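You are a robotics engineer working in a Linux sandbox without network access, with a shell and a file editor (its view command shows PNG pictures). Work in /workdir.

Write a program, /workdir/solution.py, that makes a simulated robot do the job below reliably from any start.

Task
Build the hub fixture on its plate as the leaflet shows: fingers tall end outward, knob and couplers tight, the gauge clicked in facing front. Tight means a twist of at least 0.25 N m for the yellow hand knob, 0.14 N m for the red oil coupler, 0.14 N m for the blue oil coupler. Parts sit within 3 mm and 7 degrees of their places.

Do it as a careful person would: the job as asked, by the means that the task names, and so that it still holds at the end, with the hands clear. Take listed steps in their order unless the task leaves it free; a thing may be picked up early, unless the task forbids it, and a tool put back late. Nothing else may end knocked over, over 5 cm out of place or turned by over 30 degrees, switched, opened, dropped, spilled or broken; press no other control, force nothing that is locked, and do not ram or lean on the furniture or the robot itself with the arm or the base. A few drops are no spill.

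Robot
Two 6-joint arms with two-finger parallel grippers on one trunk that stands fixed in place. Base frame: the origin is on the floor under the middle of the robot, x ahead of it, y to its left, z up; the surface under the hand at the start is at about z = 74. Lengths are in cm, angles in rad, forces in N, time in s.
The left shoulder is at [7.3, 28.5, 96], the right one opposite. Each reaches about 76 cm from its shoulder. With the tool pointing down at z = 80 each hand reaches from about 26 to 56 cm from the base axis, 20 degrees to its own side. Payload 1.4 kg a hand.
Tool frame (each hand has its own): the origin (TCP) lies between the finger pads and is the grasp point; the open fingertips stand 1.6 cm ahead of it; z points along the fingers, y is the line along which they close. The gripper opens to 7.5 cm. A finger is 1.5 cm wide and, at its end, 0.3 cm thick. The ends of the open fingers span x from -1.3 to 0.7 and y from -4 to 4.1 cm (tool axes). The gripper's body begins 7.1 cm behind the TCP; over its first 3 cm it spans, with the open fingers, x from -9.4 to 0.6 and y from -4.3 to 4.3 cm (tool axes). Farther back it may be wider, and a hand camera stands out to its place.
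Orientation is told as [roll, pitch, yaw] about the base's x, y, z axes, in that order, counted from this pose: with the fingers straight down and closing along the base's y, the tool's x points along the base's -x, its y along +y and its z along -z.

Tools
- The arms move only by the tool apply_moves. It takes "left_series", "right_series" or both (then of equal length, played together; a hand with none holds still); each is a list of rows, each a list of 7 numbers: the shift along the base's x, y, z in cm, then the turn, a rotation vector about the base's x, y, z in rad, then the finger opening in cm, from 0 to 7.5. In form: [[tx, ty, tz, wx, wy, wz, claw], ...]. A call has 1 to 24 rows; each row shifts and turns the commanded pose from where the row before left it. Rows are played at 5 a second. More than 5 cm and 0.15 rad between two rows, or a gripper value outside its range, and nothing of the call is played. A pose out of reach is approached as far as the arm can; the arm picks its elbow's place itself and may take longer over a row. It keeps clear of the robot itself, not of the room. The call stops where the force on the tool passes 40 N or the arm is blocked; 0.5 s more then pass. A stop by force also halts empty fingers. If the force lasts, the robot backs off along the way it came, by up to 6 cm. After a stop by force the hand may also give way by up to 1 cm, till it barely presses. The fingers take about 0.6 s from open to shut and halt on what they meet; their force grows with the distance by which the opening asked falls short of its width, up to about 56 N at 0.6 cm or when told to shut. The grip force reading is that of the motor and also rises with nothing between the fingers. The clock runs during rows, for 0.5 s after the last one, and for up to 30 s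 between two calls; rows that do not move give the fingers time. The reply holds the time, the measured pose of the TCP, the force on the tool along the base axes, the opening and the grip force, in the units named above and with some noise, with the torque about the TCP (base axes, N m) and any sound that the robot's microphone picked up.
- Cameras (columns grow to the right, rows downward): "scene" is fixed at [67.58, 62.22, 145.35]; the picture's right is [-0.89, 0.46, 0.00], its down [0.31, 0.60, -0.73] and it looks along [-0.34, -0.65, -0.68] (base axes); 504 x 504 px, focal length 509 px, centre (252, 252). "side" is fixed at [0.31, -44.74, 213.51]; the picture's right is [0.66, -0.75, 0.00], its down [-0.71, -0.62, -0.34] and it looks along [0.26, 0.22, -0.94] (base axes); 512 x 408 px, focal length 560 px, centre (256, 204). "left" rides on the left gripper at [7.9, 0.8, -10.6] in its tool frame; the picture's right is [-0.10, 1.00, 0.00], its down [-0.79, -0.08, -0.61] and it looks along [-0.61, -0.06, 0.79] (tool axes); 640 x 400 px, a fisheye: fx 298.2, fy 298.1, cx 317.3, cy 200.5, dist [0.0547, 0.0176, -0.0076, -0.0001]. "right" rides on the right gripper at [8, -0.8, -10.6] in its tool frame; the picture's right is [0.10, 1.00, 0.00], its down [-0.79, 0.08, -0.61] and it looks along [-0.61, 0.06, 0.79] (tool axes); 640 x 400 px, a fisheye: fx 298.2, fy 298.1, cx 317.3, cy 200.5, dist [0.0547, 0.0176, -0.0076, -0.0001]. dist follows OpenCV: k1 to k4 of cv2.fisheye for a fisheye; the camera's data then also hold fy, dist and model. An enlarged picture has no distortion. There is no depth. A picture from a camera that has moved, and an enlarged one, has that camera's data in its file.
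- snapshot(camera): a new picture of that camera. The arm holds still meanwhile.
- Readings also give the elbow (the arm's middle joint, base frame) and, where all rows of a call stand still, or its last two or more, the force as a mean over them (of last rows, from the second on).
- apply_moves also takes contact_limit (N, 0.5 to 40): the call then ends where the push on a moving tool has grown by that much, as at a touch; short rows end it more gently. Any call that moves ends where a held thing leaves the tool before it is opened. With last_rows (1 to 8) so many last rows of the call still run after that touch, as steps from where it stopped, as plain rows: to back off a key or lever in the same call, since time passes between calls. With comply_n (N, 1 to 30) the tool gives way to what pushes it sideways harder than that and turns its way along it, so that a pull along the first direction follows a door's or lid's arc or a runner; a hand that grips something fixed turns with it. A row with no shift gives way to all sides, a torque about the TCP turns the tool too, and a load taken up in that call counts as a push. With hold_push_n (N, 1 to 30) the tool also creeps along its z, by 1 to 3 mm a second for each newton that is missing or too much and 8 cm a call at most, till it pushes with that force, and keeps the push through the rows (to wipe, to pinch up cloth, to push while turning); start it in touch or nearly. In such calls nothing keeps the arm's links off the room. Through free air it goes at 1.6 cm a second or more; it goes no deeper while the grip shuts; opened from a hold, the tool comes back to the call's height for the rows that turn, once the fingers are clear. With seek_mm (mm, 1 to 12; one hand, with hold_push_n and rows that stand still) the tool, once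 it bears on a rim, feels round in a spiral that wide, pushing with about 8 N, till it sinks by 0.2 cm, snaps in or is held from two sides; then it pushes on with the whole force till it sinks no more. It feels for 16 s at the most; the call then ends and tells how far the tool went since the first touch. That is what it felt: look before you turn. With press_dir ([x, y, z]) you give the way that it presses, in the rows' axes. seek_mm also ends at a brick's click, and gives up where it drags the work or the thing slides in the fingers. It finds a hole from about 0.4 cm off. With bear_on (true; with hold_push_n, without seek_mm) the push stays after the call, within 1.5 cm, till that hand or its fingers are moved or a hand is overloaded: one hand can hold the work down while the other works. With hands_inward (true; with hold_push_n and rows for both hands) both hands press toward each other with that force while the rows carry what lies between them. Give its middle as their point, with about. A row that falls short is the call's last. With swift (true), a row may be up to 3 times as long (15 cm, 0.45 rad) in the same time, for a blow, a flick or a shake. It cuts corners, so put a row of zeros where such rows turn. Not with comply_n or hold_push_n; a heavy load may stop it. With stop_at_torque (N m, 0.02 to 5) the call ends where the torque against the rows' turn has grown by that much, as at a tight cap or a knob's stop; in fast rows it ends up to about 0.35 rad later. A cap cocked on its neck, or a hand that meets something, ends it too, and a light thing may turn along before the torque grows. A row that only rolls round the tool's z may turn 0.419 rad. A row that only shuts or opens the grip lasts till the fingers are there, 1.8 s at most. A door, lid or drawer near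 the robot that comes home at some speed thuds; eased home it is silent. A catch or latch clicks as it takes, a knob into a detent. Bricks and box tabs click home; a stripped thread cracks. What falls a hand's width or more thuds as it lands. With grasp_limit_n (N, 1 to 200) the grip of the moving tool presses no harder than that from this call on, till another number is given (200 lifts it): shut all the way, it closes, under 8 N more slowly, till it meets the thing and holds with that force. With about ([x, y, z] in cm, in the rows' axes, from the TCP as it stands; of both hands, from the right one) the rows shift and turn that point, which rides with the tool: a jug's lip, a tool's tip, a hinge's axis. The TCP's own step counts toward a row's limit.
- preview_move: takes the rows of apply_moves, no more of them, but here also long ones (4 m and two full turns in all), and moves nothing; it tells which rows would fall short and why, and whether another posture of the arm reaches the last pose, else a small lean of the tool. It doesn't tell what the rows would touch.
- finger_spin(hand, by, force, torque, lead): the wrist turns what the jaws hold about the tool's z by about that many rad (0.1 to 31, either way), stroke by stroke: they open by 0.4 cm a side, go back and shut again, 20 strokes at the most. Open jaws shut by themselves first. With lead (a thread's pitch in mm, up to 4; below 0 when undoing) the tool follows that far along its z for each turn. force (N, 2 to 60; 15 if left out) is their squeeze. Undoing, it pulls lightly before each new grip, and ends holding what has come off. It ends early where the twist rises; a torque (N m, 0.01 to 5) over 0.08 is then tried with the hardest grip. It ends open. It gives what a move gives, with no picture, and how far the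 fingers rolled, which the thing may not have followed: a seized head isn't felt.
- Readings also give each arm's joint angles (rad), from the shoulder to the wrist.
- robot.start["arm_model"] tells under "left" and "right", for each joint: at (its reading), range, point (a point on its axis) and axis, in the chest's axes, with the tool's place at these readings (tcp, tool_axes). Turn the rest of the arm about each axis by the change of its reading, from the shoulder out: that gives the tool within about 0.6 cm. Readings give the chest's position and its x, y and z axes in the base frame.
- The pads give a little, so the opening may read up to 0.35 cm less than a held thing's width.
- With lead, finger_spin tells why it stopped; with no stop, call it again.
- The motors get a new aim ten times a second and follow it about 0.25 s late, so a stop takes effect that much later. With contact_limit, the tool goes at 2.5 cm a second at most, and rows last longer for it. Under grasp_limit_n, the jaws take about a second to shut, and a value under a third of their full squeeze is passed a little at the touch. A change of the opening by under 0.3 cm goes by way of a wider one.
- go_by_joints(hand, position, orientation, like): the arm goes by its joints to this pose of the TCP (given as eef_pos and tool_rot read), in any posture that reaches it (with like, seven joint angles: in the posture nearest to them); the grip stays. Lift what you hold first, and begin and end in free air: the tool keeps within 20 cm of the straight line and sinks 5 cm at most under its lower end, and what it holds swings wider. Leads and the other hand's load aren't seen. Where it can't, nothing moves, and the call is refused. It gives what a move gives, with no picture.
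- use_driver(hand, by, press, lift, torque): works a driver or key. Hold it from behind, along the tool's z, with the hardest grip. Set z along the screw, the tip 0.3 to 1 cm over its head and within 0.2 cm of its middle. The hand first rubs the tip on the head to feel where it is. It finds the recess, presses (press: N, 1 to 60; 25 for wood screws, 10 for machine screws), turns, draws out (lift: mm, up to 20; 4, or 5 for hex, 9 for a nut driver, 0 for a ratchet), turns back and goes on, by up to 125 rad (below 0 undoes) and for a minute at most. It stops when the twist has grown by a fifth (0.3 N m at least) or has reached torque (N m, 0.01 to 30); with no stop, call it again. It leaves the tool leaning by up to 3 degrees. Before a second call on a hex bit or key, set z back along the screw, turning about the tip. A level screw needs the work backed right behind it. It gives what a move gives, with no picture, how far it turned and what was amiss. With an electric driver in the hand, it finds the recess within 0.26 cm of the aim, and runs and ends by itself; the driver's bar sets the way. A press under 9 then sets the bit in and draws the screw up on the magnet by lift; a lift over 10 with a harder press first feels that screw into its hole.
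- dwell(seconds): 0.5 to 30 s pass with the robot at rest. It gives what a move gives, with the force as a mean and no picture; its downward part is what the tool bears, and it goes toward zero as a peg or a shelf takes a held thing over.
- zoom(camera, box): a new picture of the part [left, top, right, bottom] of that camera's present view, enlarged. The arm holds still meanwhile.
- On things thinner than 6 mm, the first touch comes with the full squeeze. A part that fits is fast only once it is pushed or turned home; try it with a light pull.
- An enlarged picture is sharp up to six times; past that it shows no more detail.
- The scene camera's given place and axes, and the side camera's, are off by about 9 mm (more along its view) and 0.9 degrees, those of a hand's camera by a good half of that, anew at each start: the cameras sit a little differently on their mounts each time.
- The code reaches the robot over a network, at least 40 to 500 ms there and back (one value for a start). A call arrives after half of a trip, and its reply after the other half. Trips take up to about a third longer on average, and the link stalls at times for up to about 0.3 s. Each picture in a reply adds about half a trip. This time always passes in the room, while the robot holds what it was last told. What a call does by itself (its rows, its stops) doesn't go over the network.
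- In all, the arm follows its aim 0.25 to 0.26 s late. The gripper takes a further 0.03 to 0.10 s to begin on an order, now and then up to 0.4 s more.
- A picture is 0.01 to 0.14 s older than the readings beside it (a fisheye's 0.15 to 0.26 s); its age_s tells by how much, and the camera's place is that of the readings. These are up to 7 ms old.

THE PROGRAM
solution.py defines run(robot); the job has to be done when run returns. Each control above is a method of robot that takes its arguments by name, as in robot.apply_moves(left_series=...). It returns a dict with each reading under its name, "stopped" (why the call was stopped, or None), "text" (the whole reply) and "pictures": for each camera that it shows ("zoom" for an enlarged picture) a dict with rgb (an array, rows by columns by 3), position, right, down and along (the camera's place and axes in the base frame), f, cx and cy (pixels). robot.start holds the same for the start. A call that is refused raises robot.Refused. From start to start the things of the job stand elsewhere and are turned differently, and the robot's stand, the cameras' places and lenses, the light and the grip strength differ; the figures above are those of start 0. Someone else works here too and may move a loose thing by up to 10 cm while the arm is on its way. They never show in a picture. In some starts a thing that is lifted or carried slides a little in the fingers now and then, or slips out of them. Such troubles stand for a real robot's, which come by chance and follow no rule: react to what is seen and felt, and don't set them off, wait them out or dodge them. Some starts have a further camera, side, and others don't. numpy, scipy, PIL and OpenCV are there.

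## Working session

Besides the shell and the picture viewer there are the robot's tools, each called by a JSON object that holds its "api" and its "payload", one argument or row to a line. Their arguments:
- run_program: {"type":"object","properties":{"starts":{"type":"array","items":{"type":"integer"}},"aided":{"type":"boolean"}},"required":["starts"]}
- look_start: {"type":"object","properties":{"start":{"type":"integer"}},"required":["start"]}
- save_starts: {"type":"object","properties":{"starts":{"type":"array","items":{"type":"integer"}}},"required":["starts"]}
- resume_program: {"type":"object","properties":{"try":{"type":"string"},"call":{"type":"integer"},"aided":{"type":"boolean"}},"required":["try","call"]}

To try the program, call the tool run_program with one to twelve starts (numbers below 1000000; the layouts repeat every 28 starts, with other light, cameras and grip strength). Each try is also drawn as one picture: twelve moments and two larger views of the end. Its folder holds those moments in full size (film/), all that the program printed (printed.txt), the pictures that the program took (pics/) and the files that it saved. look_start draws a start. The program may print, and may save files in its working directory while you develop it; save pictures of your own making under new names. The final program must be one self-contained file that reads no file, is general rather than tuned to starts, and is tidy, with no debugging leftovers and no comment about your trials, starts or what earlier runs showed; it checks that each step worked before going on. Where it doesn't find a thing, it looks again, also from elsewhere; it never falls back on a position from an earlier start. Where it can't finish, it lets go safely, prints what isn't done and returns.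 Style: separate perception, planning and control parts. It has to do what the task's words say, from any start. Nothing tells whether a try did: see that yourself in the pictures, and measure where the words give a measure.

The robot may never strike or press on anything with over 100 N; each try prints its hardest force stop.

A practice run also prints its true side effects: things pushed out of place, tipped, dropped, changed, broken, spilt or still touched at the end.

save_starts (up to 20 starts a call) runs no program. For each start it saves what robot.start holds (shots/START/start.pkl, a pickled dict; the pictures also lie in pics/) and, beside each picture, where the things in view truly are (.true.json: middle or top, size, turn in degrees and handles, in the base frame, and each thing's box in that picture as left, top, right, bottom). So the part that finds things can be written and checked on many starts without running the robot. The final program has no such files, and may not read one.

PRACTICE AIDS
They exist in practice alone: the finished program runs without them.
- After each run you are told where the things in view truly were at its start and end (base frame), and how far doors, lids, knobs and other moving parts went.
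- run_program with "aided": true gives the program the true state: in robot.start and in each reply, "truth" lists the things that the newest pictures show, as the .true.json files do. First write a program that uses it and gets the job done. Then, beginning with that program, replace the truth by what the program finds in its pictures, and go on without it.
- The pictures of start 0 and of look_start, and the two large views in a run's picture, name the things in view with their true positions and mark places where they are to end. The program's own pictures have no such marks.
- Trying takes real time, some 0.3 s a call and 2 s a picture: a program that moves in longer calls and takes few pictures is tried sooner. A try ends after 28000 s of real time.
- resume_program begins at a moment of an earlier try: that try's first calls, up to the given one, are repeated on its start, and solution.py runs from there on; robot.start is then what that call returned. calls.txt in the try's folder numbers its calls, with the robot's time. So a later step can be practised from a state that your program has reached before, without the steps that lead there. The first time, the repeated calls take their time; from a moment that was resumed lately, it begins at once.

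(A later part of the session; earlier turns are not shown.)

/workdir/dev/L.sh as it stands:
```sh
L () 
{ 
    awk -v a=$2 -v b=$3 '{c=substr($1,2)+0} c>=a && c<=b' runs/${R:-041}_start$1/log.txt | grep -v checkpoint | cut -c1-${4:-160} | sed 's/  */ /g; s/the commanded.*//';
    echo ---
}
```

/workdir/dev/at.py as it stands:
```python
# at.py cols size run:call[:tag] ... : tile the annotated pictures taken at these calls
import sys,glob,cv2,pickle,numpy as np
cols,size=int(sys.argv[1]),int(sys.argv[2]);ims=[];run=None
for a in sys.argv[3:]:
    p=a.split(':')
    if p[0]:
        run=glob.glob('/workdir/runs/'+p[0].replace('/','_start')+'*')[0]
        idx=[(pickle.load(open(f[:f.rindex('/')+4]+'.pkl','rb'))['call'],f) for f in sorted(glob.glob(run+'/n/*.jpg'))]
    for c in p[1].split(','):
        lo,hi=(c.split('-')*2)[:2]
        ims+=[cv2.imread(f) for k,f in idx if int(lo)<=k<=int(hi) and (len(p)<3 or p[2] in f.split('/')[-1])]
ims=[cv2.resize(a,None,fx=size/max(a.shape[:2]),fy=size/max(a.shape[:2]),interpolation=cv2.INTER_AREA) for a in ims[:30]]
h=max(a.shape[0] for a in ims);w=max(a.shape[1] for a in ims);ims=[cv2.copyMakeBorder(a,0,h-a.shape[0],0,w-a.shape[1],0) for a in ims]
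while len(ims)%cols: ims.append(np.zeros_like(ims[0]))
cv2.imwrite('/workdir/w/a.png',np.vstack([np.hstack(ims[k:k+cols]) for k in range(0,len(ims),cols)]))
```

```bash
cd /workdir; python dev/sum.py 044; source dev/L.sh; R=044; L 77 150 400 190 | head -150
```

```text
044_start61  |78 dowR24:dsvv |98 dowL16:dsv |119 bodL32:ddv |137 finR0>: |152 finL35h:dvvv |176 finR35h:ds*12 <222 does not go in> |233 finR35h:ds*3dvv |257 finR0>: |272 finL35h:dsdvv |293 finR0>: |309 finL20:dssv |329 finR0>: |347 finR32:ds*4v |372 finR0>: |387 finL24:dsv |409 finR24>: |424 finR24:ds*6v |456 finR29h>: <463 fingers do not get round fin> |464 finR24hh>: <473 is not between pads> |474 finR0X>: |488 finL24:ds*8vvvvvvvvv |534 pinL38:dsv |552 pinR50>: |569 pinL24:dsv |588 sprL32: <598 spring cannot be put there a> |609 sprL32:ds*2v |628 colL32:dddv |648 conL32^:dv |664 knoL32:dcTv |783 redR0:dcTv |833 bluR16:dcTv |884 gauR29:d (snap)ssv
044_start77  |84 sprL46>: |87 sprL46>: |89 sprL42>: |103 dowL38^:dsv |120 dowR55>: |125 dowR55>: |139 dowL24:dv |156 bodL35:ds*2v |176 finL35hh:dsvv |198 finR32>: |213 finL31^~12:dssv |234 finR0>: |249 finL35h:ds*2sssvvvv <278 does not sit in its place> |327 finR8>: |343 finL35h: <352 cannot be put there as it is> |363 finL35hh^~3: <370 cannot be put there as it is> |381 finL35h: <388 cannot be put there as it is> |399 finR16>: |417 finL35h: <425 cannot be put there as it is> |436 finL35hh^~3: <443 cannot be put there as it is> |454 finL35h:ddd <483 does not go in> |494 finL35hh^~3: <501 cannot be put there as it is> |512 finL35hh^~3: <519 cannot be put there as it is> |530 finL35h:ddd <555 does not go in> |566 finL35h:ddd <591 does not go in> |602 finR32>: |619 finL35h: <628 cannot be put there as it is> |639 finL35hh^~3: <646 cannot be put there as it is> |657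 finL35h: <665 cannot be put there as it is> |676 finL35hh^~3: <683 cannot be put there as it is> |694 finL35h:ddd <719 does not go in> |730 finR29>: |745 finL35h: <753 cannot be put there as it is> |764 finL35hh^~3: <771 cannot be put there as it is> |782 finL35h:ddd <807 does not go in> |818 finL35hh^~3: <825 cannot be put there as it is> |836 finL35h:ddd <861 does not go in> |872 finR32>: |887 finL35h: <895 cannot be put there as it is> |906 finL35hh^~3: <913 cannot be put there as it is> |924 finL35h:ddd <949 does not go in> |960 finL35hh^~3: <967 cannot be put there as it is> |978 finL35h: <985 cannot be put there as it is> |996 finL31^~12:ddd <1022 does not go in> |1033 finL31^~12:ddd <1058 does not go in> |1069 finL31^~12: <1076 cannot be put there as it is> |1087 finL31^~12: <1094 cannot be put there as it is> |1105 finL31^~12: <1112 cannot be put there as it is> |1123 finL35hh^~3: <1130 cannot be put there as it is> |1141 finL35hh^~3: <1148 cannot be put there as it is> |1159 finL35hh^~3: <1166 cannot be put there as it is> |1177 finL35hh^~3: <1184 cannot be put there as it is> |1195 finL35hh^~3: <1204 cannot be put there as it is> |1215 finL35h: <1222 cannot be put there as it is> |1233 finL35h: <1240 cannot be put there as it is> |1251 finL35h: <1260 cannot be put there as it is> |1271 finL35h: <1278 cannot be put there as it is> |1289 finL35h: <1296 cannot be put there as it is>
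044_start90  |82 dowR16: |84 dowR29:dv |101 dowR28:dsssv |120 bodR16:ddv |140 finR0:dv |156 finR0:dsv |173 finR0:dv |190 finR0:dsv |207 finR0:dsv |224 finR0:ds*4v |249 finR24:dsv |269 finR16>: |283 finR24:ds*3vvvvvvvvv |315 pinR16: <326  8 : held thing left tool> |334 pinR0^: |338 pinR0^: |342 pinR20>: |356 pinL29:dsv |375 pinR53~3_>: <383 fingers do not get round pin> |384 pinR53h~3_>: <391 fingers do not get round pin> |392 pinR56h_>: |410 pinR16:ds*2v |430 sprR0:dv |446 colR29: <450 collet is not where it was> |456 colL24:dddv |475 conR8^:dsdv |495 knoL24:dcTv |583 redR0: <589 fingers do not get round red> |590 redR20:dscTv |640 bluR0:dscTv |692 gauR0:ds (snap)sv
044_start97  |83 pinR55>: |97 dowR42:dsv |114 dowL24:dv |133 bodL35: |137 bodL35:ds*4dds*2v |170 finR0>: |185 finL35h: <196 a pose is out of left arm's > |207 finL35h: <213  6 : held thing left tool> |219 finL35h: <225  6 : held thing left tool> |231 finL35h:dsvv |250 finR0>: |265 finL31^~12:ds*4vv |293 finR16>: |308 finL35h: <317 a pose is out of left arm's > |327 finL35hh^~3:dvv |346 finR16>: |363 finL12^~6:dsv |382 finR16>: |397 finL31^~12:ds*3vv |421 finR29>: |436 finL24:dv |455 finR42>: |471 finR35:dv |488 finR35>: |502 finL24:ds*7vvvvvvvvv |548 pinL42:ds*3v |569 pinL24:dsv |586 sprL32:dv |603 colL32: <611  9 : held thing left tool> |620 colL35:dddv |640 conL32^:dv |658 knoL50>: <666 fingers do not get round kno> |667 knoL50>: |671 knoL50>: |675 knoL50>: |690 knoL35:dscdscTv |821 redR24:dcTv |872 bluR32:dcTv |934 gauR42:dsdd (snap)ssv
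[150] held 0.85 80 80 [-0.008 0.007 -0.021] [-0.121 -0.056 0.15 ] 1.07
[150] base 0.81 211 [-0.096 0.021 -0.124 0.006 -0.001 -0. ]
[151] dab 1.40 [0. 0.] [ 0.004 -0.017 0.717] [-0.157 0.11 -0.159] [0.7, 0.0, 1.0]
[152] after [ 0.078 -0.038 -0.032 0. 0.002 -0.004] [0.3, 0.0, 4.0]
[156] base 0.87 113 [-0.066 0.014 -0.037 0.004 0.001 0. ]
[156] seated dowel 0.83 90 [ 0.003 -0.013 -0.002 0.004 0.001 -0. ] 0.91
[156] == plan body 0.83 left 6.60 tilt 35.00 0 up 0.00 roll 0.00 direct [64.522 29.729 73.956] 0.23
[158] holes [1.365, -0.6, -0.6, 1.035]
[158] holes [1.031, -0.6, -0.6, 1.369]
[158] holes [0.0, 0.0, 0.0, 0.0]
[158] other 0.7047207 0.69630665 0.28
[158] refind body 0.7047207 [-0.125 -0.051 -0.084 -0.005 0.004 -0.009]
[160] at grasp [ 0.034 -0.072 0.048] [-0.039 -0.156 -0.345]
[161] gripped body 4.75 53.20
[163] held 0.73 720 719 [ 0.065 -0.007 -0.086] [-0.139 -0.029 0.228] 4.75
[166] held 0.73 719 719 [ 0.078 -0.013 -0.087] [-0.113 -0.106 0.229] 4.75
[166] base 0.82 165 [ 0.052 -0.061 0.081 -0.002 -0.001 0. ]
[167] dab 9.40 [0. 0.] [0.113 0.024 9.056] [0.186 0.157 0.108] [0.4, 0.9, -4.1]
[168] stir 2.20 0.25 [-0.024 0.03 7.597] [-0.268 -0.332 0.226] [-1.1, 0.5, -5.2]
[170] dab 1.40 [0. 0.] [ 0.041 -0.074 1.029] [0.279 0.102 0.216] [0.9, 0.1, -4.7]
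[171] stir 2.20 0.25 [-0.045 -0.01 0.241] [-0.232 -0.094 -0.001] [0.0, 0.9, -3.3]
[172] after [-0.068 0.132 -0.198 0.002 0.004 -0.001] [-0.7, 0.8, -2.5]
[176] base 0.85 251 [-0.01 -0.052 0.054 0.001 -0.002 0.001]
[176] seated body 0.82 523 [-0.011 -0.026 -0.064 0.003 0.007 -0.001] 0.86
[176] == plan finger 4.84 left 2.98 tilt 35.00 0.70 up 0.00 roll 0.00 direct [44.505 -5.34 73.988] 0.10
[178] refind finger 0.86566895 [ 0.409 0.078 -0. -0.002 0. 0.011]
[178] neighbour red coupler 0.6667593 [-0.054 -0.034 0.019]
[178] neighbour pin 0.93670887 [ 0.299 -0.056 0.018]
[180] at grasp [0.135 0.179 0.073] [-0.092 -0.155 0.142]
[181] gripped finger 1.13 24.50
[183] held 0.93 122 122 [ 0.121 -0.035 -0.072] [ 0.499 -0.415 0.627] 1.13
[184] resume [ 0.007 -0.05 0.122 -0.073 0.002 -0.002]
[185] resume [ 0.001 0.03 -0.056 0.063 0.002 0.003]
[188] held 0.00 0 122 [0. 0. 0.] [-0. -0. -0.] 1.13
[188] base 0.65 423 [ 0.056 -0.069 -0.024 0.002 0.004 0. ]
[190] dab 1.00 [0. 0.] [ 0.052 -0.118 0.733] [-0.011 -0.206 -0.007] [-2.8, 1.9, 2.5]
[191] stir 2.20 0.25 [ 0.359 0.288 -0.052] [ 0.248 -0.414 0.389] [1.1, -0.7, 1.6]
[192] after [ 0.3 -0.037 -0.06 -0.001 -0.011 0.002] [-0.4, 0.8, 1.1]
[196] base 0.61 470 [ 0.129 -0.058 -0.006 0.003 -0.003 0.009]
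[196] seated finger 0.00 0 [0. 0. 0. 0. 0. 0.] 0.00
[198] base again 0.17 0.67
[198] base 0.67 558 [ 0.278 -0.236 0.442 -0.003 -0.009 0.012]
[198] seated finger 0.75 72 [-0. 0.003 0.085 -0.006 -0.007 -0.007] 1.00
[198] == plan finger 6.80 right 2.28 tilt 32.00 0 up 0.00 roll 0.00 relay [50.247 -9.994 73.997] 0.05
[201] refind finger 0.8969697 [-0.456 0.218 0.002 0.002 -0. 0.01 ]
[203] at grasp [-0.031 -0.079 -0.099] [0.077 0.282 0.058]
[204] gripped finger 1.16 31.50
[206] held 0.92 92 92 [ 0.139 0.064 -0.082] [-0.041 0.072 0.105] 1.16
[209] held 0.96 89 90 [ 0.072 0.034 -0.032] [-0.101 -0.018 0.051] 1.16
[210] set down [ 0.36 0.101 -0.093] [0.6, 0.4, 1.9]
[213] == plan finger 5.77 left 2.98 tilt 31.18 0 up 0.54 roll 12.00 direct [41.366 -2.834 74. ] 0.00
[216] refind finger 0.8617292 [-0.04 -0.153 0.002 0.001 0. 0.006]
[218] at grasp [ 0.193 0.264 -0.01 ] [ 0.091 -0.185 0.416]
[219] at grasp [ 0.018 0.128 -0.112] [ 0.131 0.285 -0.158]
[220] gripped finger 1.17 23.00
[222] held 0.89 99 100 [-0.21 -0.113 0.037] [-0.094 -0.054 -0.069] 1.16
[222] new leave 4.96 False
[225] held 0.84 85 99 [ 0.084 0.052 -0.052] [0.02 1.018 0.397] 1.16
[225] base 0.62 549 [-0.198 0.071 -0.155 0.001 0.004 0.013]
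[227] dab 1.00 [0. 0.] [ 0.275 -0.141 0.838] [-0.287 -0.496 0.107] [-2.6, 1.3, 2.6]
[228] stir 2.20 0.25 [0.183 0.215 0.341] [ 0.104 -0.58 0.164] [2.6, -1.1, 4.8]
[230] stir 3 0.20 [0.169 0.143 0.276] [-0.027 -0.674 -0.042] [1.6, -0.1, 5.9]
[230] after [ 0.219 -0.076 0.267 -0. -0.012 -0.001] [1.6, -0.1, 5.9]
[234] base 0.56 482 [-0.103 0.261 0.013 0. -0.002 0.015]
[234] seated finger 0.90 86 [ 0.001 0.011 0.019 -0.003 0. -0.005] 1.00
[234] == plan finger 4.77 right 2.98 tilt 0.00 0 up 0.00 roll 0.00 relay [ 50.213 -22.146 74.007] 0.04
[237] refind finger 0.8726113 [-0.564 -0.095 0.007 -0.001 0. 0.002]
[239] at grasp [ 0.088 -0.088 -0.099] [-0.055 0.036 0.086]
[240] gripped finger 1.18 22.90
[242] held 0.90 84 86 [ 0.047 -0.021 -0.039] [0.044 0.327 0.08 ] 1.18
[242] new leave 0.23 False
[245] held 0.92 83 83 [ 0.162 -0.065 -0.271] [-0.007 0.535 0.035] 1.17
[246] set down [-0.071 0.007 -0.236] [1.1, 0.6, 3.1]
[249] == plan finger 4.37 left 2.98 tilt 35.00 0.35 up 0.00 roll 0.00 direct [40.904 -2.897 74. ] 0.00
[252] other 0.6779756 0.6751941 0.14
[252] refind finger 0.6779756 [ 0.092 -0.053 -0.016 -0.003 0. -0.021]
[254] at grasp [ 0.099 0.096 -0.089] [0.346 0.18 0.195]
[255] gripped finger 1.15 23.10
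[257] held 0.89 112 110 [ 0.264 -0.281 -0.207] [ 0.344 -0.715 0.081] 1.15
[257] new leave 4.50 False
[260] held 0.00 0 110 [0. 0. 0.] [-0. 0. -0.] 1.14
[260] base again 0.53 0.50
[260] base 0.53 705 [-0.028 -0.19 -0.005 0.001 -0.003 0.002]
[261] dab 1.00 [0. 0.] [-0.029 -0.002 0.745] [ 0.383 -0.262 -0.058] [-0.3, 0.8, 1.3]
[262] stir 2.20 0.25 [-0.057 0.432 0.61 ] [0.042 0.15 0.269] [-2.8, 0.7, 3.8]
[263] dab 1.00 [0. 0.] [ 0.091 -0.08 0.717] [-0.031 -0.449 -0.176] [0.3, 0.2, 1.2]
[264] stir 2.20 0.32 [0.003 0.295 0.575] [ 0.143 -0.024 0.169] [1.7, -0.7, 3.8]
[266] stir 3 0.20 [-0.085 0.063 0.535] [0.127 0.074 0.168] [-0.5, 0.3, 3.7]
[267] stir 5 0.20 [ 0.038 -0.073 0.332] [ 0.276 -0.154 0.103] [-3.5, 1.1, 5.6]
[268] stir 5 0.20 [ 0.162 -0.142 0.279] [ 0.382 -0.437 0.065] [1.9, -0.5, 4.9]
[268] after [ 0.215 0.031 0.277 0.007 -0.008 0.001] [1.9, -0.5, 4.9]
[272] base 0.62 573 [ 0.025 -0.189 0.047 0.004 -0. 0.003]
[272] seated finger 0.00 0 [0. 0. 0. 0. 0. 0.] 0.00
[274] base 0.57 591 [0.05 0.057 0.005 0.002 0. 0.007]
[274] seated finger 0.27 101 [ 0.008 -0.005 0.215 0.009 0.009 -0.007] 1.00
[276] base again 0.51 0.53
[276] base 0.51 682 [ 0.027 0.122 0.011 0. -0.001 0.003]
[276] seated finger 0.59 56 [ 0. -0.008 0.098 0.008 -0. 0.018] 0.77
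[278] base 0.55 577 [-0.124 0.018 0.078 0.003 0.001 0.008]
[278] seated finger 0.28 105 [-0.008 0.003 0.051 -0.003 -0.005 0.002] 1.00
[278] !! the finger does not sit in its place
[279] resume [-0. -0.038 0.093 -0.046 -0.001 -0.001]
[308] resume [ 0.004 -0.017 0.063 -0.04 -0.038 0.014]
[324] resume [-0.01 0.018 -0.068 0.04 -0.02 -0. ]
[327] missing []
[327] == plan finger 4.79 right 2.98 tilt 8.00 0 up 0.00 roll 0.00 relay [ 53.614 -26.865 73.993] 0.09
[328] resume [-0.026 -0.059 0.075 -0.02 0.017 -0.059]
[331] refind finger 0.81691164 [-0.192 0.056 -0.007 0.002 0. 0.008]
[333] at grasp [-0.093 -0.138 0.103] [0.078 0.291 0.088]
[334] gripped finger 1.16 23.00
[336] held 0.96 83 83 [ 0.125 0.02 -0.228] [-0.083 -0.147 0.054] 1.15
[336] new leave 0.32 False
[339] held 0.93 83 83 [ 0.01 -0.006 -0.017] [-0.075 0.038 0.016] 1.15
[340] set down [ 0.107 0.025 -0.295] [0.7, -0.9, 2.4]
[343] == plan finger 4.37 left 2.98 tilt 35.00 0.35 up 0.00 roll 0.00 direct [41.107 -2.885 74. ] 0.00
[346] other 0.7790893 0.78242946 0.09
[346] refind finger 0.7790893 [ 0.003 -0.025 -0.013 -0.002 0.001 -0.011]
[348] at grasp [ 0.02 0.213 -0.235] [ 0.293 -0.26 -0.005]
[349] at grasp [-0.126 0.043 -0.167] [ 0.069 0.171 -0.042]
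[350] gripped finger 1.17 23.10
[352] held 0.81 108 108 [ 0.203 -0.173 -0.059] [ 0.117 -0.596 -0.588] 1.16
[352] new leave 5.62 False
[352] !! the finger cannot be put there as it is held
[355] held 0.93 105 105 [-0.004 0. 0.013] [ 0.081 -0.451 -0.383] 1.15
[358] held 0.77 105 105 [ 0.045 -0.019 -0.024] [ 0.007 -0.422 0.027] 1.15
[359] set down [-0.002 -0.149 -0.26 ] [0.0, 0.0, 1.1]
[363] == plan finger 5.04 left 2.98 tilt 35.11 0.70 up 0.40 roll 3.00 direct [41.127 26.932 74. ] 0.00
[365] refind finger 0.8094822 [-0.342 0.209 -0.011 -0.001 -0. -0.009]
[367] at grasp [-0.106 0.014 -0.169] [ 0.087 0.166 -0.314]
[368] gripped finger 1.15 25.00
[370] held 0.74 117 117 [ 0.244 -0.117 -0.255] [ 0.023 0.123 -0.493] 1.15
[370] new leave 3.94 False
[370] !! the finger cannot be put there as it is held
[373] held 0.76 117 117 [ 0.086 -0.035 -0.051] [ 0.391 -0.447 -0.24 ] 1.15
[376] held 0.68 117 117 [ 0.058 -0.014 -0.041] [ 0.228 -0.305 -0.267] 1.15
[377] set down [ 0.02 0.121 -0.286] [0.4, 0.1, 0.8]
[381] == plan finger 5.11 left 2.98 tilt 35.00 0.35 up 0.00 roll 0.00 direct [55.18 27.194 74. ] 0.00
[383] refind finger 0.8093086 [-0.312 0.226 -0.002 -0.001 0.001 -0.017]
[385] at grasp [-0.107 -0. -0.053] [ 0.185 -0.082 -0.415]
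[386] gripped finger 1.14 23.50
[388] held 0.83 109 108 [ 0.302 -0.086 -0.281] [ 0.05 -0.291 -0.033] 1.13
[388] new leave 4.82 False
[388] !! the finger cannot be put there as it is held
[391] held 0.81 108 108 [ 0.059 -0.009 -0.026] [ 0.028 -0.407 -0.086] 1.13
[394] held 0.83 108 107 [ 0.177 0.074 -0.066] [ 0.133 0.304 -0.03 ] 1.15
[395] set down [ 0.227 -0.006 -0.069] [-0.8, 0.3, 1.4]
[399] == plan finger 4.97 right 2.98 tilt 16.00 0 up 0.00 roll 0.00 relay [ 53.59 -16.135 73.993] 0.10
[400] resume [-0.01 -0.035 0.082 -0.024 0.002 -0.012]
---
```

```bash
cd /workdir; python dev/at.py 4 400 044/77:257-278 :279-327:scan; grep -c . runs/044_start77/log.txt; ls runs/044_start77/n | sed -n 95,135p | tr '\n' ' '
```

```text
751
047.pkl 047_held.jpg 048.pkl 048_held.jpg 049.pkl 049_base.jpg 050.pkl 050_base.jpg 051.pkl 051_seated.jpg 052.pkl 052_refind.jpg 053.pkl 053_confirm.jpg 054.pkl 054_refind.jpg 055.pkl 055_held.jpg 056.pkl 056_held.jpg 057.pkl 057_refind.jpg 058.pkl 058_held.jpg 059.pkl 059_held.jpg 060.pkl 060_base.jpg 061.pkl 061_base.jpg 062.pkl 062_seated.jpg 063.pkl 063_refind.jpg 064.pkl 064_held.jpg 065.pkl 065_held.jpg 066.pkl 066_base.jpg 067.pkl 
```

View /workdir/w/a.png

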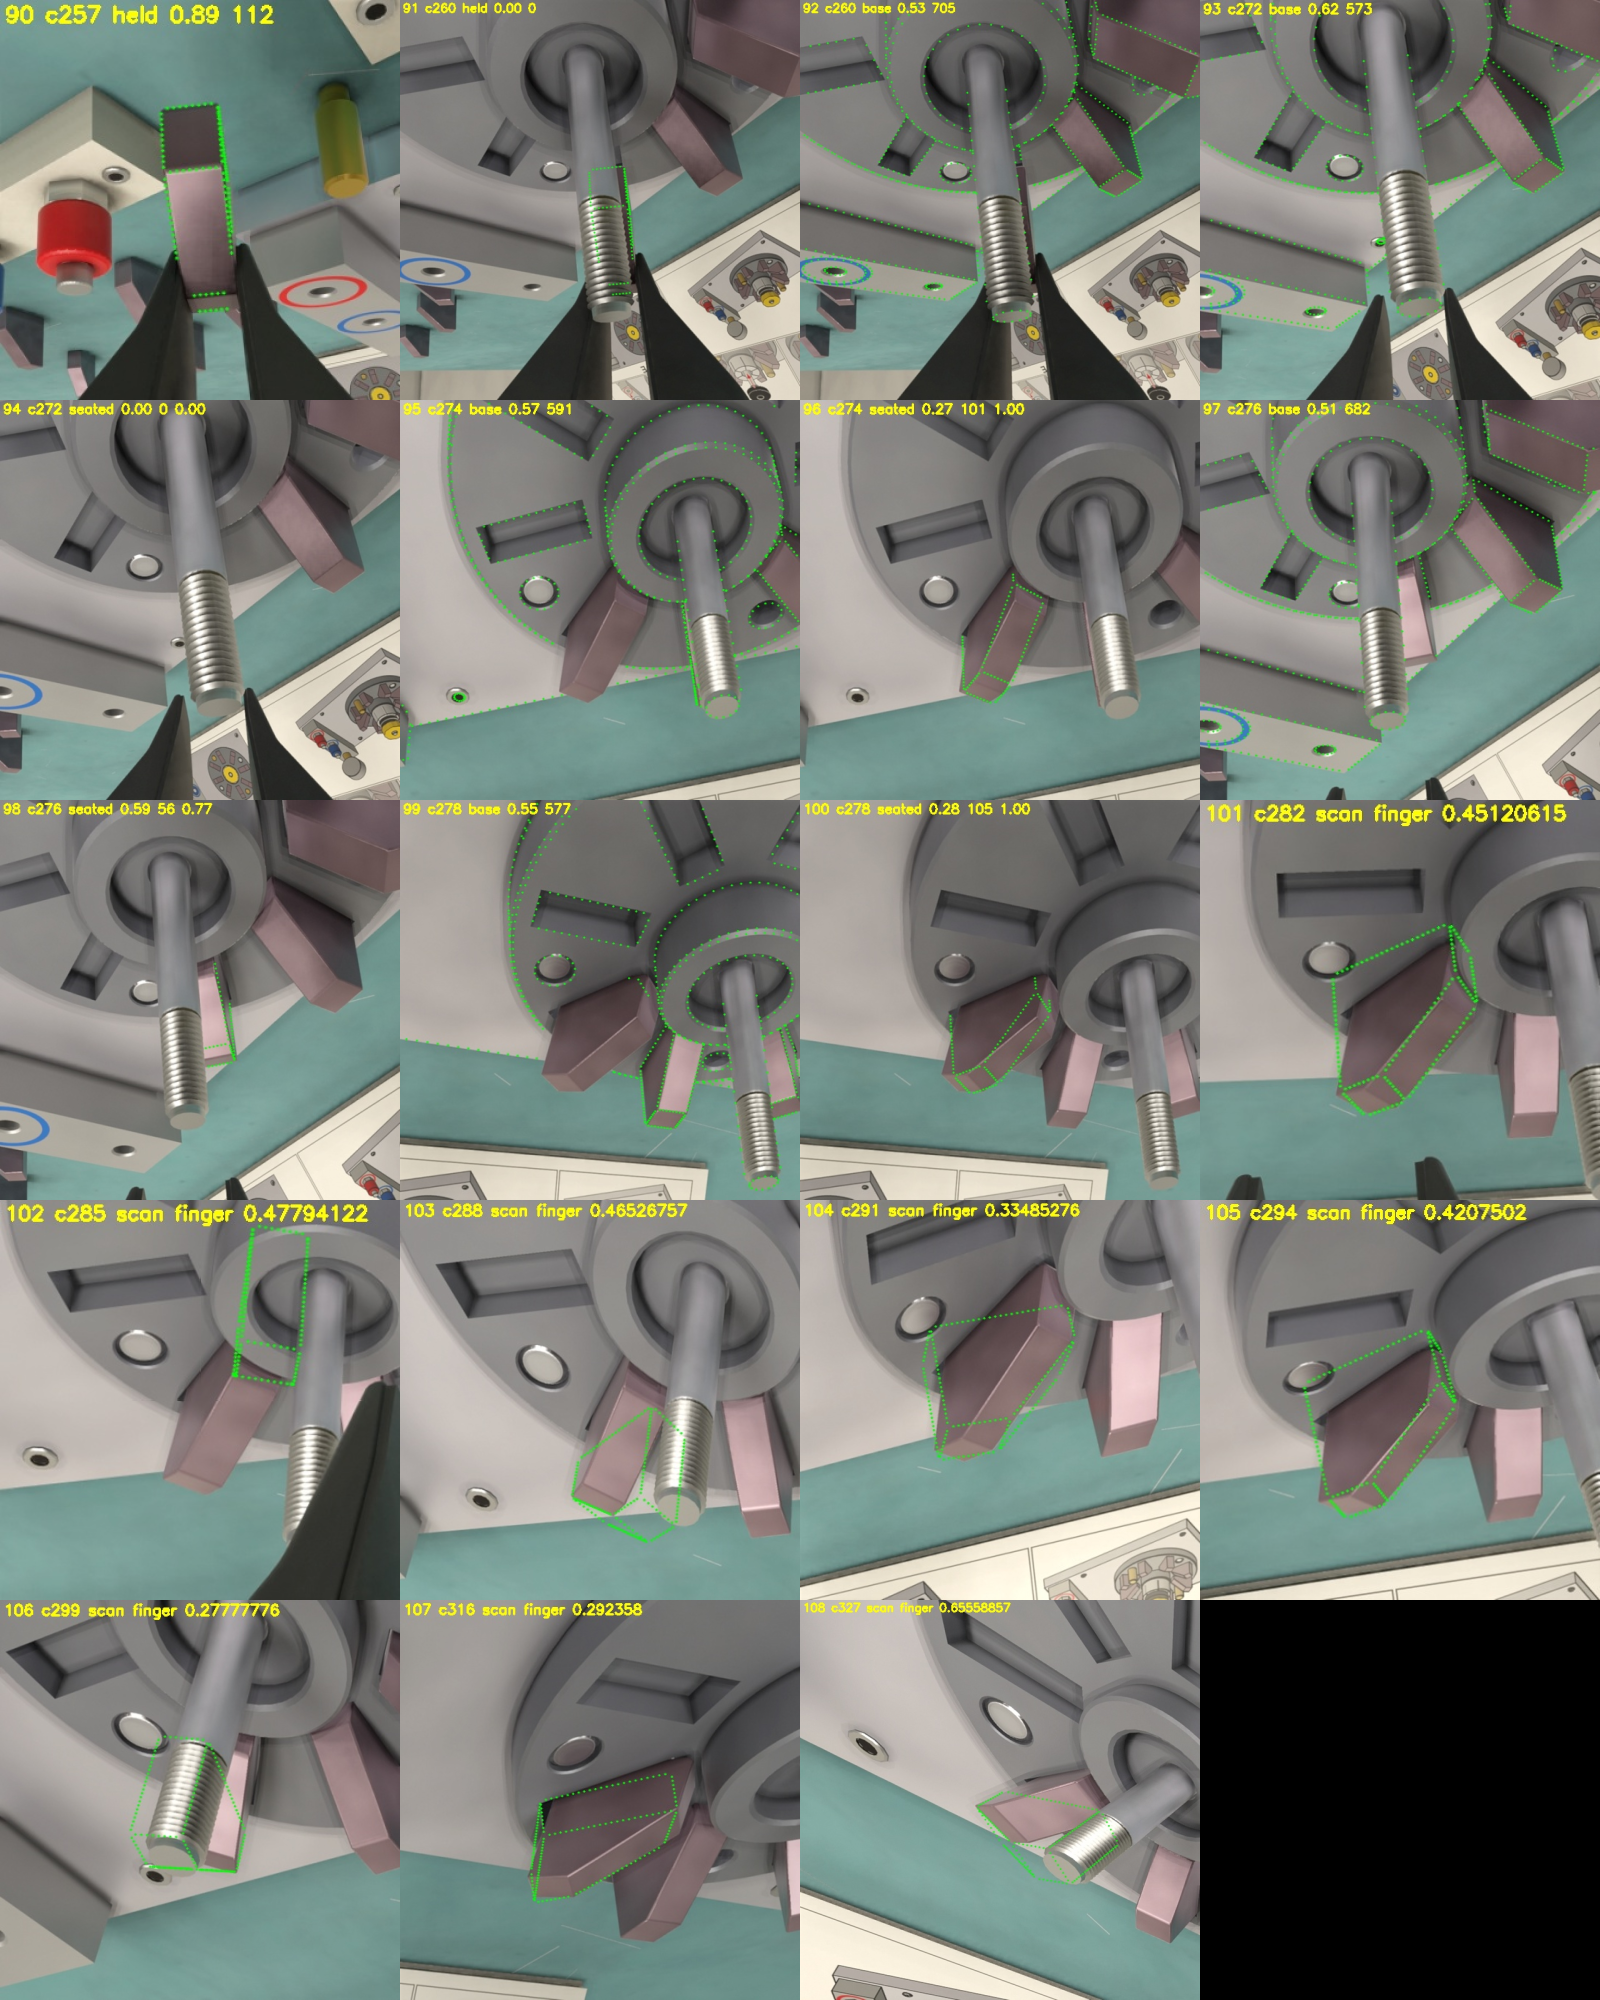

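```bash
cd /workdir; source dev/L.sh; R=044; L 61 176 257 150; L 61 424 452 150;  L 61 488 520 150; L 97 502 530 150
```

```text
[176] base again 0.38 0.67
[176] base 0.67 542 [-0.01 0.247 -0.541 0.007 0.006 0.003]
[176] seated finger 0.89 84 [ 0.017 0.005 0.03 0.007 0.009 -0.003] 1.00
[176] == plan finger 3.53 right 2.98 tilt 35.00 0.35 up 0.00 roll 0.00 direct [ 55.991 -29.255 73.997] 0.10
[179] other 0.72626835 0.7419029 0.05
[179] refind finger 0.72626835 [-0.068 0.357 -0.002 0.001 0.001 0.015]
[179] neighbour finger 0.77837527 [-0.119 0.313 -0.021]
[181] at grasp [-0.24 0.169 -0.141] [0.076 0.289 0.166]
[182] at grasp [ 0.123 -0.093 -0.016] [ 0.105 -0.516 -0.272]
[183] gripped finger 1.13 26.00
[185] held 0.99 86 87 [ 0.215 -0.014 -0.262] [ 0.101 1.522 -0.446] 1.13
[185] new leave 5.86 False
[188] held 0.94 47 88 [-0.031 -0.015 0.004] [ 0.036 -0.935 -0.091] 1.08
[188] base 0.57 508 [-0.117 0.101 -0.072 -0.005 0.002 0. ]
[190] dab 1.00 [0. 0.] [ 0.182 -0.146 1.035] [-0.115 -0.322 -0.26 ] [0.3, -0.8, 0.9]
[191] stir 2.20 0.25 [-0.051 -0.153 0.814] [-0.116 0.151 -0.005] [1.3, 0.7, 3.9]
[192] dab 1.00 [0. 0.] [ 0.195 -0.163 0.835] [ 0.139 -0.491 0.116] [-3.3, -2.3, 0.6]
[193] stir 2.20 0.32 [-0.205 -0.144 0.786] [0.335 0.194 0.241] [0.6, 0.1, 3.5]
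[194] dab 1.00 [ 0.006 -0.07 ] [ 0.316 -0.122 0.886] [-0.072 -0.652 -0.038] [0.6, 0.7, 0.2]
[195] stir 2.20 0.39 [-0.141 -0.17 0.761] [0.23 0.345 0.029] [1.6, -0.4, 2.9]
[196] dab 1.00 [0.06 0.079] [ 0.168 -0.002 0.811] [ 0.062 -0.26 0.071] [-1.0, -1.2, 1.0]
[197] stir 2.20 0.46 [-0.182 -0.207 0.754] [0.302 0.544 0.2 ] [-0.8, -1.2, 2.7]
[201] held 0.86 44 89 [-0.078 -0.03 0.026] [0.04 0.125 0.102] 1.08
[201] base 0.60 550 [-0.124 0.164 -0.112 0.001 0. 0.002]
[202] dab 1.00 [-0.119 -0.021] [0.127 0.155 1.298] [-0.139 -0.793 0.162] [0.7, 0.7, 0.3]
[203] stir 2.20 0.25 [-0.147 0.253 0.946] [0.214 0.035 0.225] [0.2, 0.6, 2.2]
[204] dab 1.00 [ 0.118 -0.075] [0.273 0.069 1.006] [-0.096 -0.759 0.032] [1.1, 1.1, -0.4]
[205] stir 2.20 0.32 [-0.017 0.149 0.681] [-0.05 -0.354 0.073] [1.6, -0.5, 1.3]
[206] dab 1.00 [-0.041 0.151] [0.089 0.432 1.247] [-0.075 -0.748 -0.052] [-0.3, -0.1, -0.1]
[207] stir 2.20 0.39 [-0.345 0.207 0.935] [0.421 0.192 0.375] [1.9, 0.9, 2.5]
[208] dab 1.00 [-0.079 -0.152] [-0.018 0.111 1.315] [ 0.073 -0.752 0.057] [0.5, -0.4, 0.2]
[209] stir 2.20 0.46 [-0.22 -0.073 0.882] [0.366 0.48 0.115] [1.5, 0.1, 1.6]
[213] held 0.92 49 89 [-0.096 -0.045 0.03 ] [0.057 0.059 0.088] 1.08
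[213] base 0.60 541 [-0.146 0.161 -0.099 0.001 0.001 0.003]
[214] dab 1.00 [0.174 0.064] [0.27 0.26 1.16] [-0.136 -0.76 -0.163] [1.1, 0.3, 0.4]
[215] stir 2.20 0.25 [-0.332 -0.156 0.809] [-0.253 0.504 0.17 ] [-1.1, 0.1, 3.6]
[216] dab 1.00 [-0.183 0.075] [-0.153 0.223 1.103] [-0.11 -0.647 -0.106] [0.0, 0.0, 0.2]
[217] stir 2.20 0.32 [-0.36 0.014 0.947] [0.131 0.192 0.44 ] [1.5, 0.0, 3.0]
[218] dab 1.00 [ 0.089 -0.19 ] [0.056 0.039 0.945] [-0.229 -0.623 0.029] [1.3, 0.9, 0.0]
[219] stir 2.20 0.39 [-0.353 -0.117 0.834] [0.029 0.468 0.2 ] [-0.5, 0.0, 2.8]
[220] dab 1.00 [0.066 0.211] [0.121 0.21 1.214] [-0.225 -0.697 0.071] [0.3, -0.3, -0.6]
[221] stir 2.20 0.46 [-0.415 -0.082 0.961] [0.073 0.356 0.441] [0.5, 0.4, 2.7]
[222] !! the finger does not go in
[225] held 0.92 85 88 [-0.035 0.025 0.005] [-0.054 1.013 0.417] 1.08
[228] held 0.81 88 89 [0.003 0.024 0.005] [-0.022 0.041 0.259] 1.08
[229] set down [-0.031 -0.095 -0.253] [-0.3, -0.5, 1.1]
[233] == plan finger 3.58 right 2.98 tilt 35.00 0.35 up 0.00 roll 0.00 direct [ 53.278 -21.598 73.993] 0.08
[235] refind finger 0.7808027 [ 0.097 0.379 -0.005 0.002 0. 0.02 ]
[237] at grasp [-0.047 -0.026 -0.047] [-0.266 0.127 0.137]
[238] gripped finger 1.19 26.00
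[240] held 0.84 89 87 [ 0.105 0.04 -0.169] [ 0.103 0.188 -0.356] 1.19
[243] held 0.00 0 87 [0. 0. 0.] [ 0. -0. 0.] 1.19
[243] base 0.56 567 [-0.126 0.033 -0.128 0.001 0.004 0.002]
[244] dab 1.00 [0. 0.] [0.585 0.391 1.098] [-0.244 -1.476 0.24 ] [4.7, 2.9, 3.3]
[245] stir 2.20 0.25 [-0.218 -0.054 0.943] [0.236 0.48 0.099] [2.6, 1.6, 3.3]
[246] dab 1.00 [0. 0.] [0.122 0.192 1.164] [ 0.089 -1.095 0.13 ] [4.7, 2.8, 0.5]
[247] stir 2.20 0.32 [-0.227 -0.076 0.853] [0.193 0.487 0.181] [0.6, 0.1, 2.0]
[248] dab 1.00 [ 0.006 -0.07 ] [0.366 0.209 1.037] [-0.174 -0.968 0.101] [0.6, -0.6, 1.9]
[249] stir 2.20 0.39 [-0.117 0.146 0.71 ] [ 0.391 -0.091 0.292] [2.7, 0.7, 3.1]
[250] dab 1.00 [0.06 0.079] [0.194 0.344 0.306] [ 0.158 -0.7 0.16 ] [3.1, 2.3, 0.3]
[251] after [ 0.487 0.129 0.126 0.001 -0.023 0.004] [3.9, 2.3, 2.5]
[255] base again 0.53 0.62
[255] base 0.62 414 [-0.182 0.212 0.027 -0.005 0.012 0.004]
[255] seated finger 0.00 0 [0. 0. 0. 0. 0. 0.] 0.00
[257] base again 0.49 0.51
[257] base 0.49 606 [-0.177 0.033 0.028 -0.003 -0.006 -0.002]
[257] seated finger 0.82 84 [ 0.004 0.002 0.035 -0.001 0.005 0.001] 1.00
[257] == plan finger 3.23 right 2.98 tilt 0.00 0 up 0.00 roll 0.00 relay [ 43.78 -27.286 73.97 ] 0.05
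---
[424] == plan finger 1.00 right 2.98 tilt 24.00 0 up 0.00 roll 0.00 direct [ 45.959 -34.153 74. ] 0.00
[427] refind finger 0.78997374 [ 0.139 -0.092 -0.011 0. 0.001 -0.016]
[429] at grasp [0.048 0.112 0.085] [-0.339 -0.442 0.252]
[430] gripped finger 1.16 28.40
[432] held 0.87 70 68 [-0.003 0.298 -0.16 ] [ 0.003 0.516 -0.038] 1.16
[435] held 0.85 68 68 [-0.043 -0.049 0.218] [ 0.02 -0.488 -0.036] 1.16
[435] base 0.60 989 [-0.027 0.068 -0.293 0.005 -0.004 0.002]
[436] dab 1.00 [0. 0.] [0.367 0.171 1.221] [0.328 1.06 0.053] [1.3, -0.1, 2.7]
[437] stir 2.20 0.25 [ 0.252 -0.214 1.182] [ 0.242 0.215 -0.375] [0.3, -0.3, 7.2]
[438] dab 1.00 [0. 0.] [ 0.209 -0.082 1.191] [ 0.139 0.334 -0.159] [1.2, -0.6, 5.7]
[439] stir 2.20 0.32 [ 0.22 -0.263 1.152] [ 0.244 0.214 -0.432] [-0.3, -0.4, 5.0]
[440] dab 1.00 [ 0.006 -0.07 ] [ 0.23 -0.083 1.211] [0.128 0.445 0.128] [0.9, 0.3, 6.2]
[441] stir 2.20 0.39 [ 0.367 -0.156 1.152] [ 0.358 0.435 -0.422] [-2.1, -0.7, 4.6]
[442] dab 1.00 [0.06 0.079] [0.396 0.239 1.208] [0.035 0.457 0.115] [0.7, 0.1, 5.4]
[443] stir 2.20 0.46 [ 0.257 -0.122 1.15 ] [ 0.138 0.224 -0.273] [-0.6, -0.4, 4.9]
[447] held 0.83 75 75 [-0.164 -0.157 -0.075] [ 0.014 0.123 -0.013] 1.16
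[447] base 0.62 1049 [-0.135 0.178 -0.277 0.005 -0.006 0.001]
[448] dab 1.00 [-0.119 -0.021] [0.287 0.071 1.116] [ 0.5 0.92 -0.02] [-2.1, -2.2, 3.0]
[449] stir 2.20 0.25 [ 0.307 -0.13 1.057] [ 0.234 0.484 -0.412] [0.9, 0.8, 5.9]
[450] dab 1.00 [ 0.118 -0.075] [-0.103 -0.205 1.031] [ 0.054 -0.53 0.036] [-1.2, -0.8, 4.9]
[451] stir 2.20 0.32 [-0.274 -0.397 0.25 ] [-0.075 -1.041 -0.314] [1.1, 1.6, 4.0]
[452] after [ 0.277 -0.004 0.21 -0.001 -0.014 -0.001] [-0.9, -0.7, 5.2]
---
[488] == plan finger 0.69 left 2.98 tilt 24.00 0 up 0.00 roll 0.00 direct [39.15 -9.794 74. ] 0.00
[491] refind finger 0.80474895 [-0.601 0.439 -0.008 -0. 0. -0.014]
[491] neighbour spring 0.9263804 [ 0.083 -0.058 -0.003]
[493] at grasp [-0.141 -0.074 -0.024] [ 0.156 0.11 -0.217]
[494] gripped finger 1.14 26.50
[496] held 0.91 87 87 [-0.159 0.311 0.194] [ 0.248 -0.474 0.101] 1.14
[496] new leave 1.41 False
[499] held 0.87 90 90 [-0.181 0.039 0.109] [-0.131 -0.308 0.063] 1.14
[499] base 0.58 1191 [-0.044 -0.132 -0.101 0.001 -0.002 -0.001]
[500] dab 1.00 [0. 0.] [ 0.176 -0.144 1.084] [ 0.437 0.378 -0.271] [-0.4, 0.7, 4.8]
[501] stir 2.20 0.25 [ 0.16 -0.198 1.077] [ 0.246 0.368 -0.066] [1.6, 0.1, 5.9]
[502] dab 1.00 [0. 0.] [ 0.185 -0.203 1.086] [ 0.345 0.488 -0.219] [-1.2, 1.9, 5.1]
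[503] stir 2.20 0.32 [ 0.168 -0.184 1.068] [ 0.443 0.256 -0.163] [-1.0, -0.7, 5.3]
[504] dab 1.00 [ 0.006 -0.07 ] [ 0.17 -0.202 1.079] [0.357 0.362 0.003] [-0.1, 0.0, 4.4]
[505] stir 2.20 0.39 [ 0.133 -0.186 1.075] [ 0.412 0.159 -0.568] [-0.3, 0.3, 4.7]
[506] dab 1.00 [0.06 0.079] [ 0.198 -0.02 1.068] [ 0.45 0.486 -0.036] [0.5, -1.7, 6.2]
[507] stir 2.20 0.46 [ 0.106 -0.05 1.07 ] [ 0.291 0.112 -0.411] [-0.6, 1.2, 7.0]
[511] held 0.86 90 90 [-0.031 0.002 0.007] [-0.023 0.14 0.054] 1.14
[511] base 0.57 1244 [-0.061 -0.135 -0.11 0.001 -0.002 -0.001]
[513] dab 1.00 [-0.119 -0.021] [ 0.04 -0.113 1.082] [ 0.566 0.407 -0.268] [-0.9, 0.2, 2.0]
[514] stir 2.20 0.25 [-0.036 0. 1.074] [ 0.152 0.235 -0.094] [-0.2, 0.7, 4.8]
[515] dab 1.00 [ 0.118 -0.075] [ 0.198 -0.039 1.104] [ 0.179 0.248 -0.174] [-0.6, 1.9, 4.2]
[516] stir 2.20 0.32 [ 0.021 -0.008 1.096] [ 0.013 0.14 -0.283] [-2.4, 2.2, 3.7]
[517] dab 1.00 [-0.041 0.151] [0.026 0.174 1.1 ] [ 0.12 0.137 -0.1 ] [0.2, 0.8, 4.2]
[518] stir 2.20 0.39 [-0.022 -0.092 1.092] [ 0.167 0.142 -0.351] [-1.8, 0.3, 3.2]
[519] dab 1.00 [-0.079 -0.152] [-0.017 -0.147 1.088] [ 0.147 0.12 -0.101] [-0.2, 1.4, 4.7]
[520] stir 2.20 0.46 [-0.435 0.191 0.251] [-0.176 -0.657 -0.432] [1.7, -0.8, 3.4]
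---
[502] == plan finger 1.01 left 2.98 tilt 24.00 0 up 0.00 roll 0.00 direct [40.562 -3.683 74. ] 0.00
[506] refind finger 0.8256295 [-0.325 -0.288 -0.012 -0.002 -0.001 -0.004]
[508] at grasp [-0.193 0.09 -0.354] [0.18 0.539 0.106]
[509] at grasp [ 0.021 -0.028 -0.249] [-0.234 -0.007 -0.227]
[510] at grasp [0.005 0.076 0.006] [0.104 0.042 0.096]
[511] gripped finger 1.16 22.60
[513] held 0.89 83 83 [0.006 0.025 0.016] [ 0.257 -0.107 0.234] 1.15
[516] held 0.86 90 92 [-0.355 0.033 0.166] [0.108 0.013 0.131] 1.15
[516] base 0.62 1188 [ 0.009 -0.134 -0.154 0.001 -0.002 -0.007]
[517] dab 1.00 [0. 0.] [ 0.176 -0.103 1.071] [ 0.255 0.261 -0.094] [0.8, -0.8, 4.7]
[518] stir 2.20 0.25 [ 0.171 -0.011 1.024] [-0.161 0.495 -0.015] [-1.0, 1.3, 3.2]
[519] dab 1.00 [0. 0.] [ 0.185 -0.035 1.032] [ 0.312 0.548 -0.055] [-1.8, 0.0, 3.9]
[520] stir 2.20 0.32 [ 0.051 -0.037 1.017] [-0.059 0.497 -0.176] [-0.2, -0.5, 4.6]
[521] dab 1.00 [ 0.006 -0.07 ] [ 0.14 -0.216 1.102] [ 0.272 0.601 -0.029] [-0.6, 0.4, 0.5]
[522] stir 2.20 0.39 [-0.09 -0.102 1.074] [ 0.044 0.093 -0.232] [-2.2, 1.5, 5.3]
[523] dab 1.00 [0.06 0.079] [ 0.177 -0.07 1.058] [-0.01 0.265 -0.091] [-0.4, 0.1, 2.6]
[524] stir 2.20 0.46 [ 0.025 -0.157 1.049] [ 0.203 0.205 -0.071] [-1.5, 1.3, 3.7]
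[528] held 0.84 93 93 [-0.008 -0.001 0.016] [ 0.045 -0.192 -0.12 ] 1.15
[528] base 0.60 1179 [-0.001 -0.156 -0.14 0. -0.002 -0.006]
[529] dab 1.00 [-0.119 -0.021] [-0.033 -0.088 1.053] [0.287 0.424 0.013] [1.7, -0.7, 4.5]
[530] stir 2.20 0.25 [ 0.098 -0.024 1.012] [-0.136 0.254 0.139] [-2.5, 2.1, 4.0]
---
```

```bash
cd /workdir; head -c 900 shots/0/pics/*right*.true.json; echo; cat dev/e12.py | head -40; sed -n 498,504p runs/044_start61/calls.txt | cut -c1-400
```

```text
{"time_s": 0.0, "things": [{"name": "steel dowel", "centre": [28.8, 6.6, 75.4], "size": [1.2, 1.2, 2.8], "yaw": -17.0, "tilt": 0, "foot_top_z": [74.0, 76.8], "box": [530, 84, 549, 99]}, {"name": "brass stop pin", "centre": [45.6, -33.4, 75.8], "size": [1.4, 1.4, 3.7], "yaw": -6.0, "tilt": 0, "foot_top_z": [74.0, 77.6], "box": [243, 161, 253, 180]}, {"name": "steel dowel", "centre": [22.0, -18.0, 75.4], "size": [1.2, 1.2, 2.8], "yaw": -93.0, "tilt": 0, "foot_top_z": [74.0, 76.8], "box": [372, -5, 388, 7]}, {"name": "brass stop pin", "centre": [30.8, -23.5, 75.8], "size": [1.4, 1.4, 3.7], "yaw": 180.0, "tilt": 0, "foot_top_z": [74.0, 77.6], "box": [319, 63, 330, 79]}, {"name": "grey fixture body", "centre": [48.6, 5.1, 75.6], "size": [13.6, 13.6, 3.2], "yaw": -166.0, "tilt": 0, "foot_top_z": [74.0, 77.2], "box": [446, 164, 521, 236]}, {"name": "rest finger", "centre": [34.0, -31.8, 75.7], 
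def run(robot):
    Spy.robot, robot = robot, Spy()
    b=Builder(robot);right,left=b.arms
    b.park(left);b.set_up(right);b.set_up(left)
    arm=left;L=arm.linkage
    arm.grip(1.5)
    for tilt,spot,yaw in ((58,(65,30),0),(70,(67,30),0),(80,(68,30),0),(-48,(46,24),90),(-58,(46,24),90)):
        R=tool_pose((0,0,0),yaw*DEG,tilt*DEG)
        pts,w=hand_skin(1.5);low=carry(R,pts)[:,2].min();tip=carry(R,PAD)[:,2].min()
        tool=shifted(R,(*spot,74-low))
        try:
            b.travel(arm,L.joints(shifted(tool,6*UP)));arm.descend(shifted(tool,1.0*UP),4)
            for h in np.arange(0.5,-4.1,-0.5):
                arm.glide(shifted(tool,h*UP),step=0.25,free=False)
                f=arm.reply['left_ft_force']
                log(tilt,'aim',h,'is',(arm.tool-tool)[:3,3],'tilt',turn_vector(arm.tool[:3,:3]@tool[:3,:3].T)/DEG,'tip over table',carry(arm.tool,PAD)[:,2].min()-74,f,arm.reply['left_wrist_torque'])
                if f[2]>14: break
            p=robot.zoom(camera='scene',box=[150,200,450,500])
            arm.rise(6)
        except Trouble as e: log('!!',e)
498 1079.1 s apply_moves
499 1079.2 s zoom
500 1082.2 s apply_moves
501 1086.6 s apply_moves
502 1089.0 s apply_moves
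503 1093.4 s apply_moves
504 1095.8 s apply_moves
```

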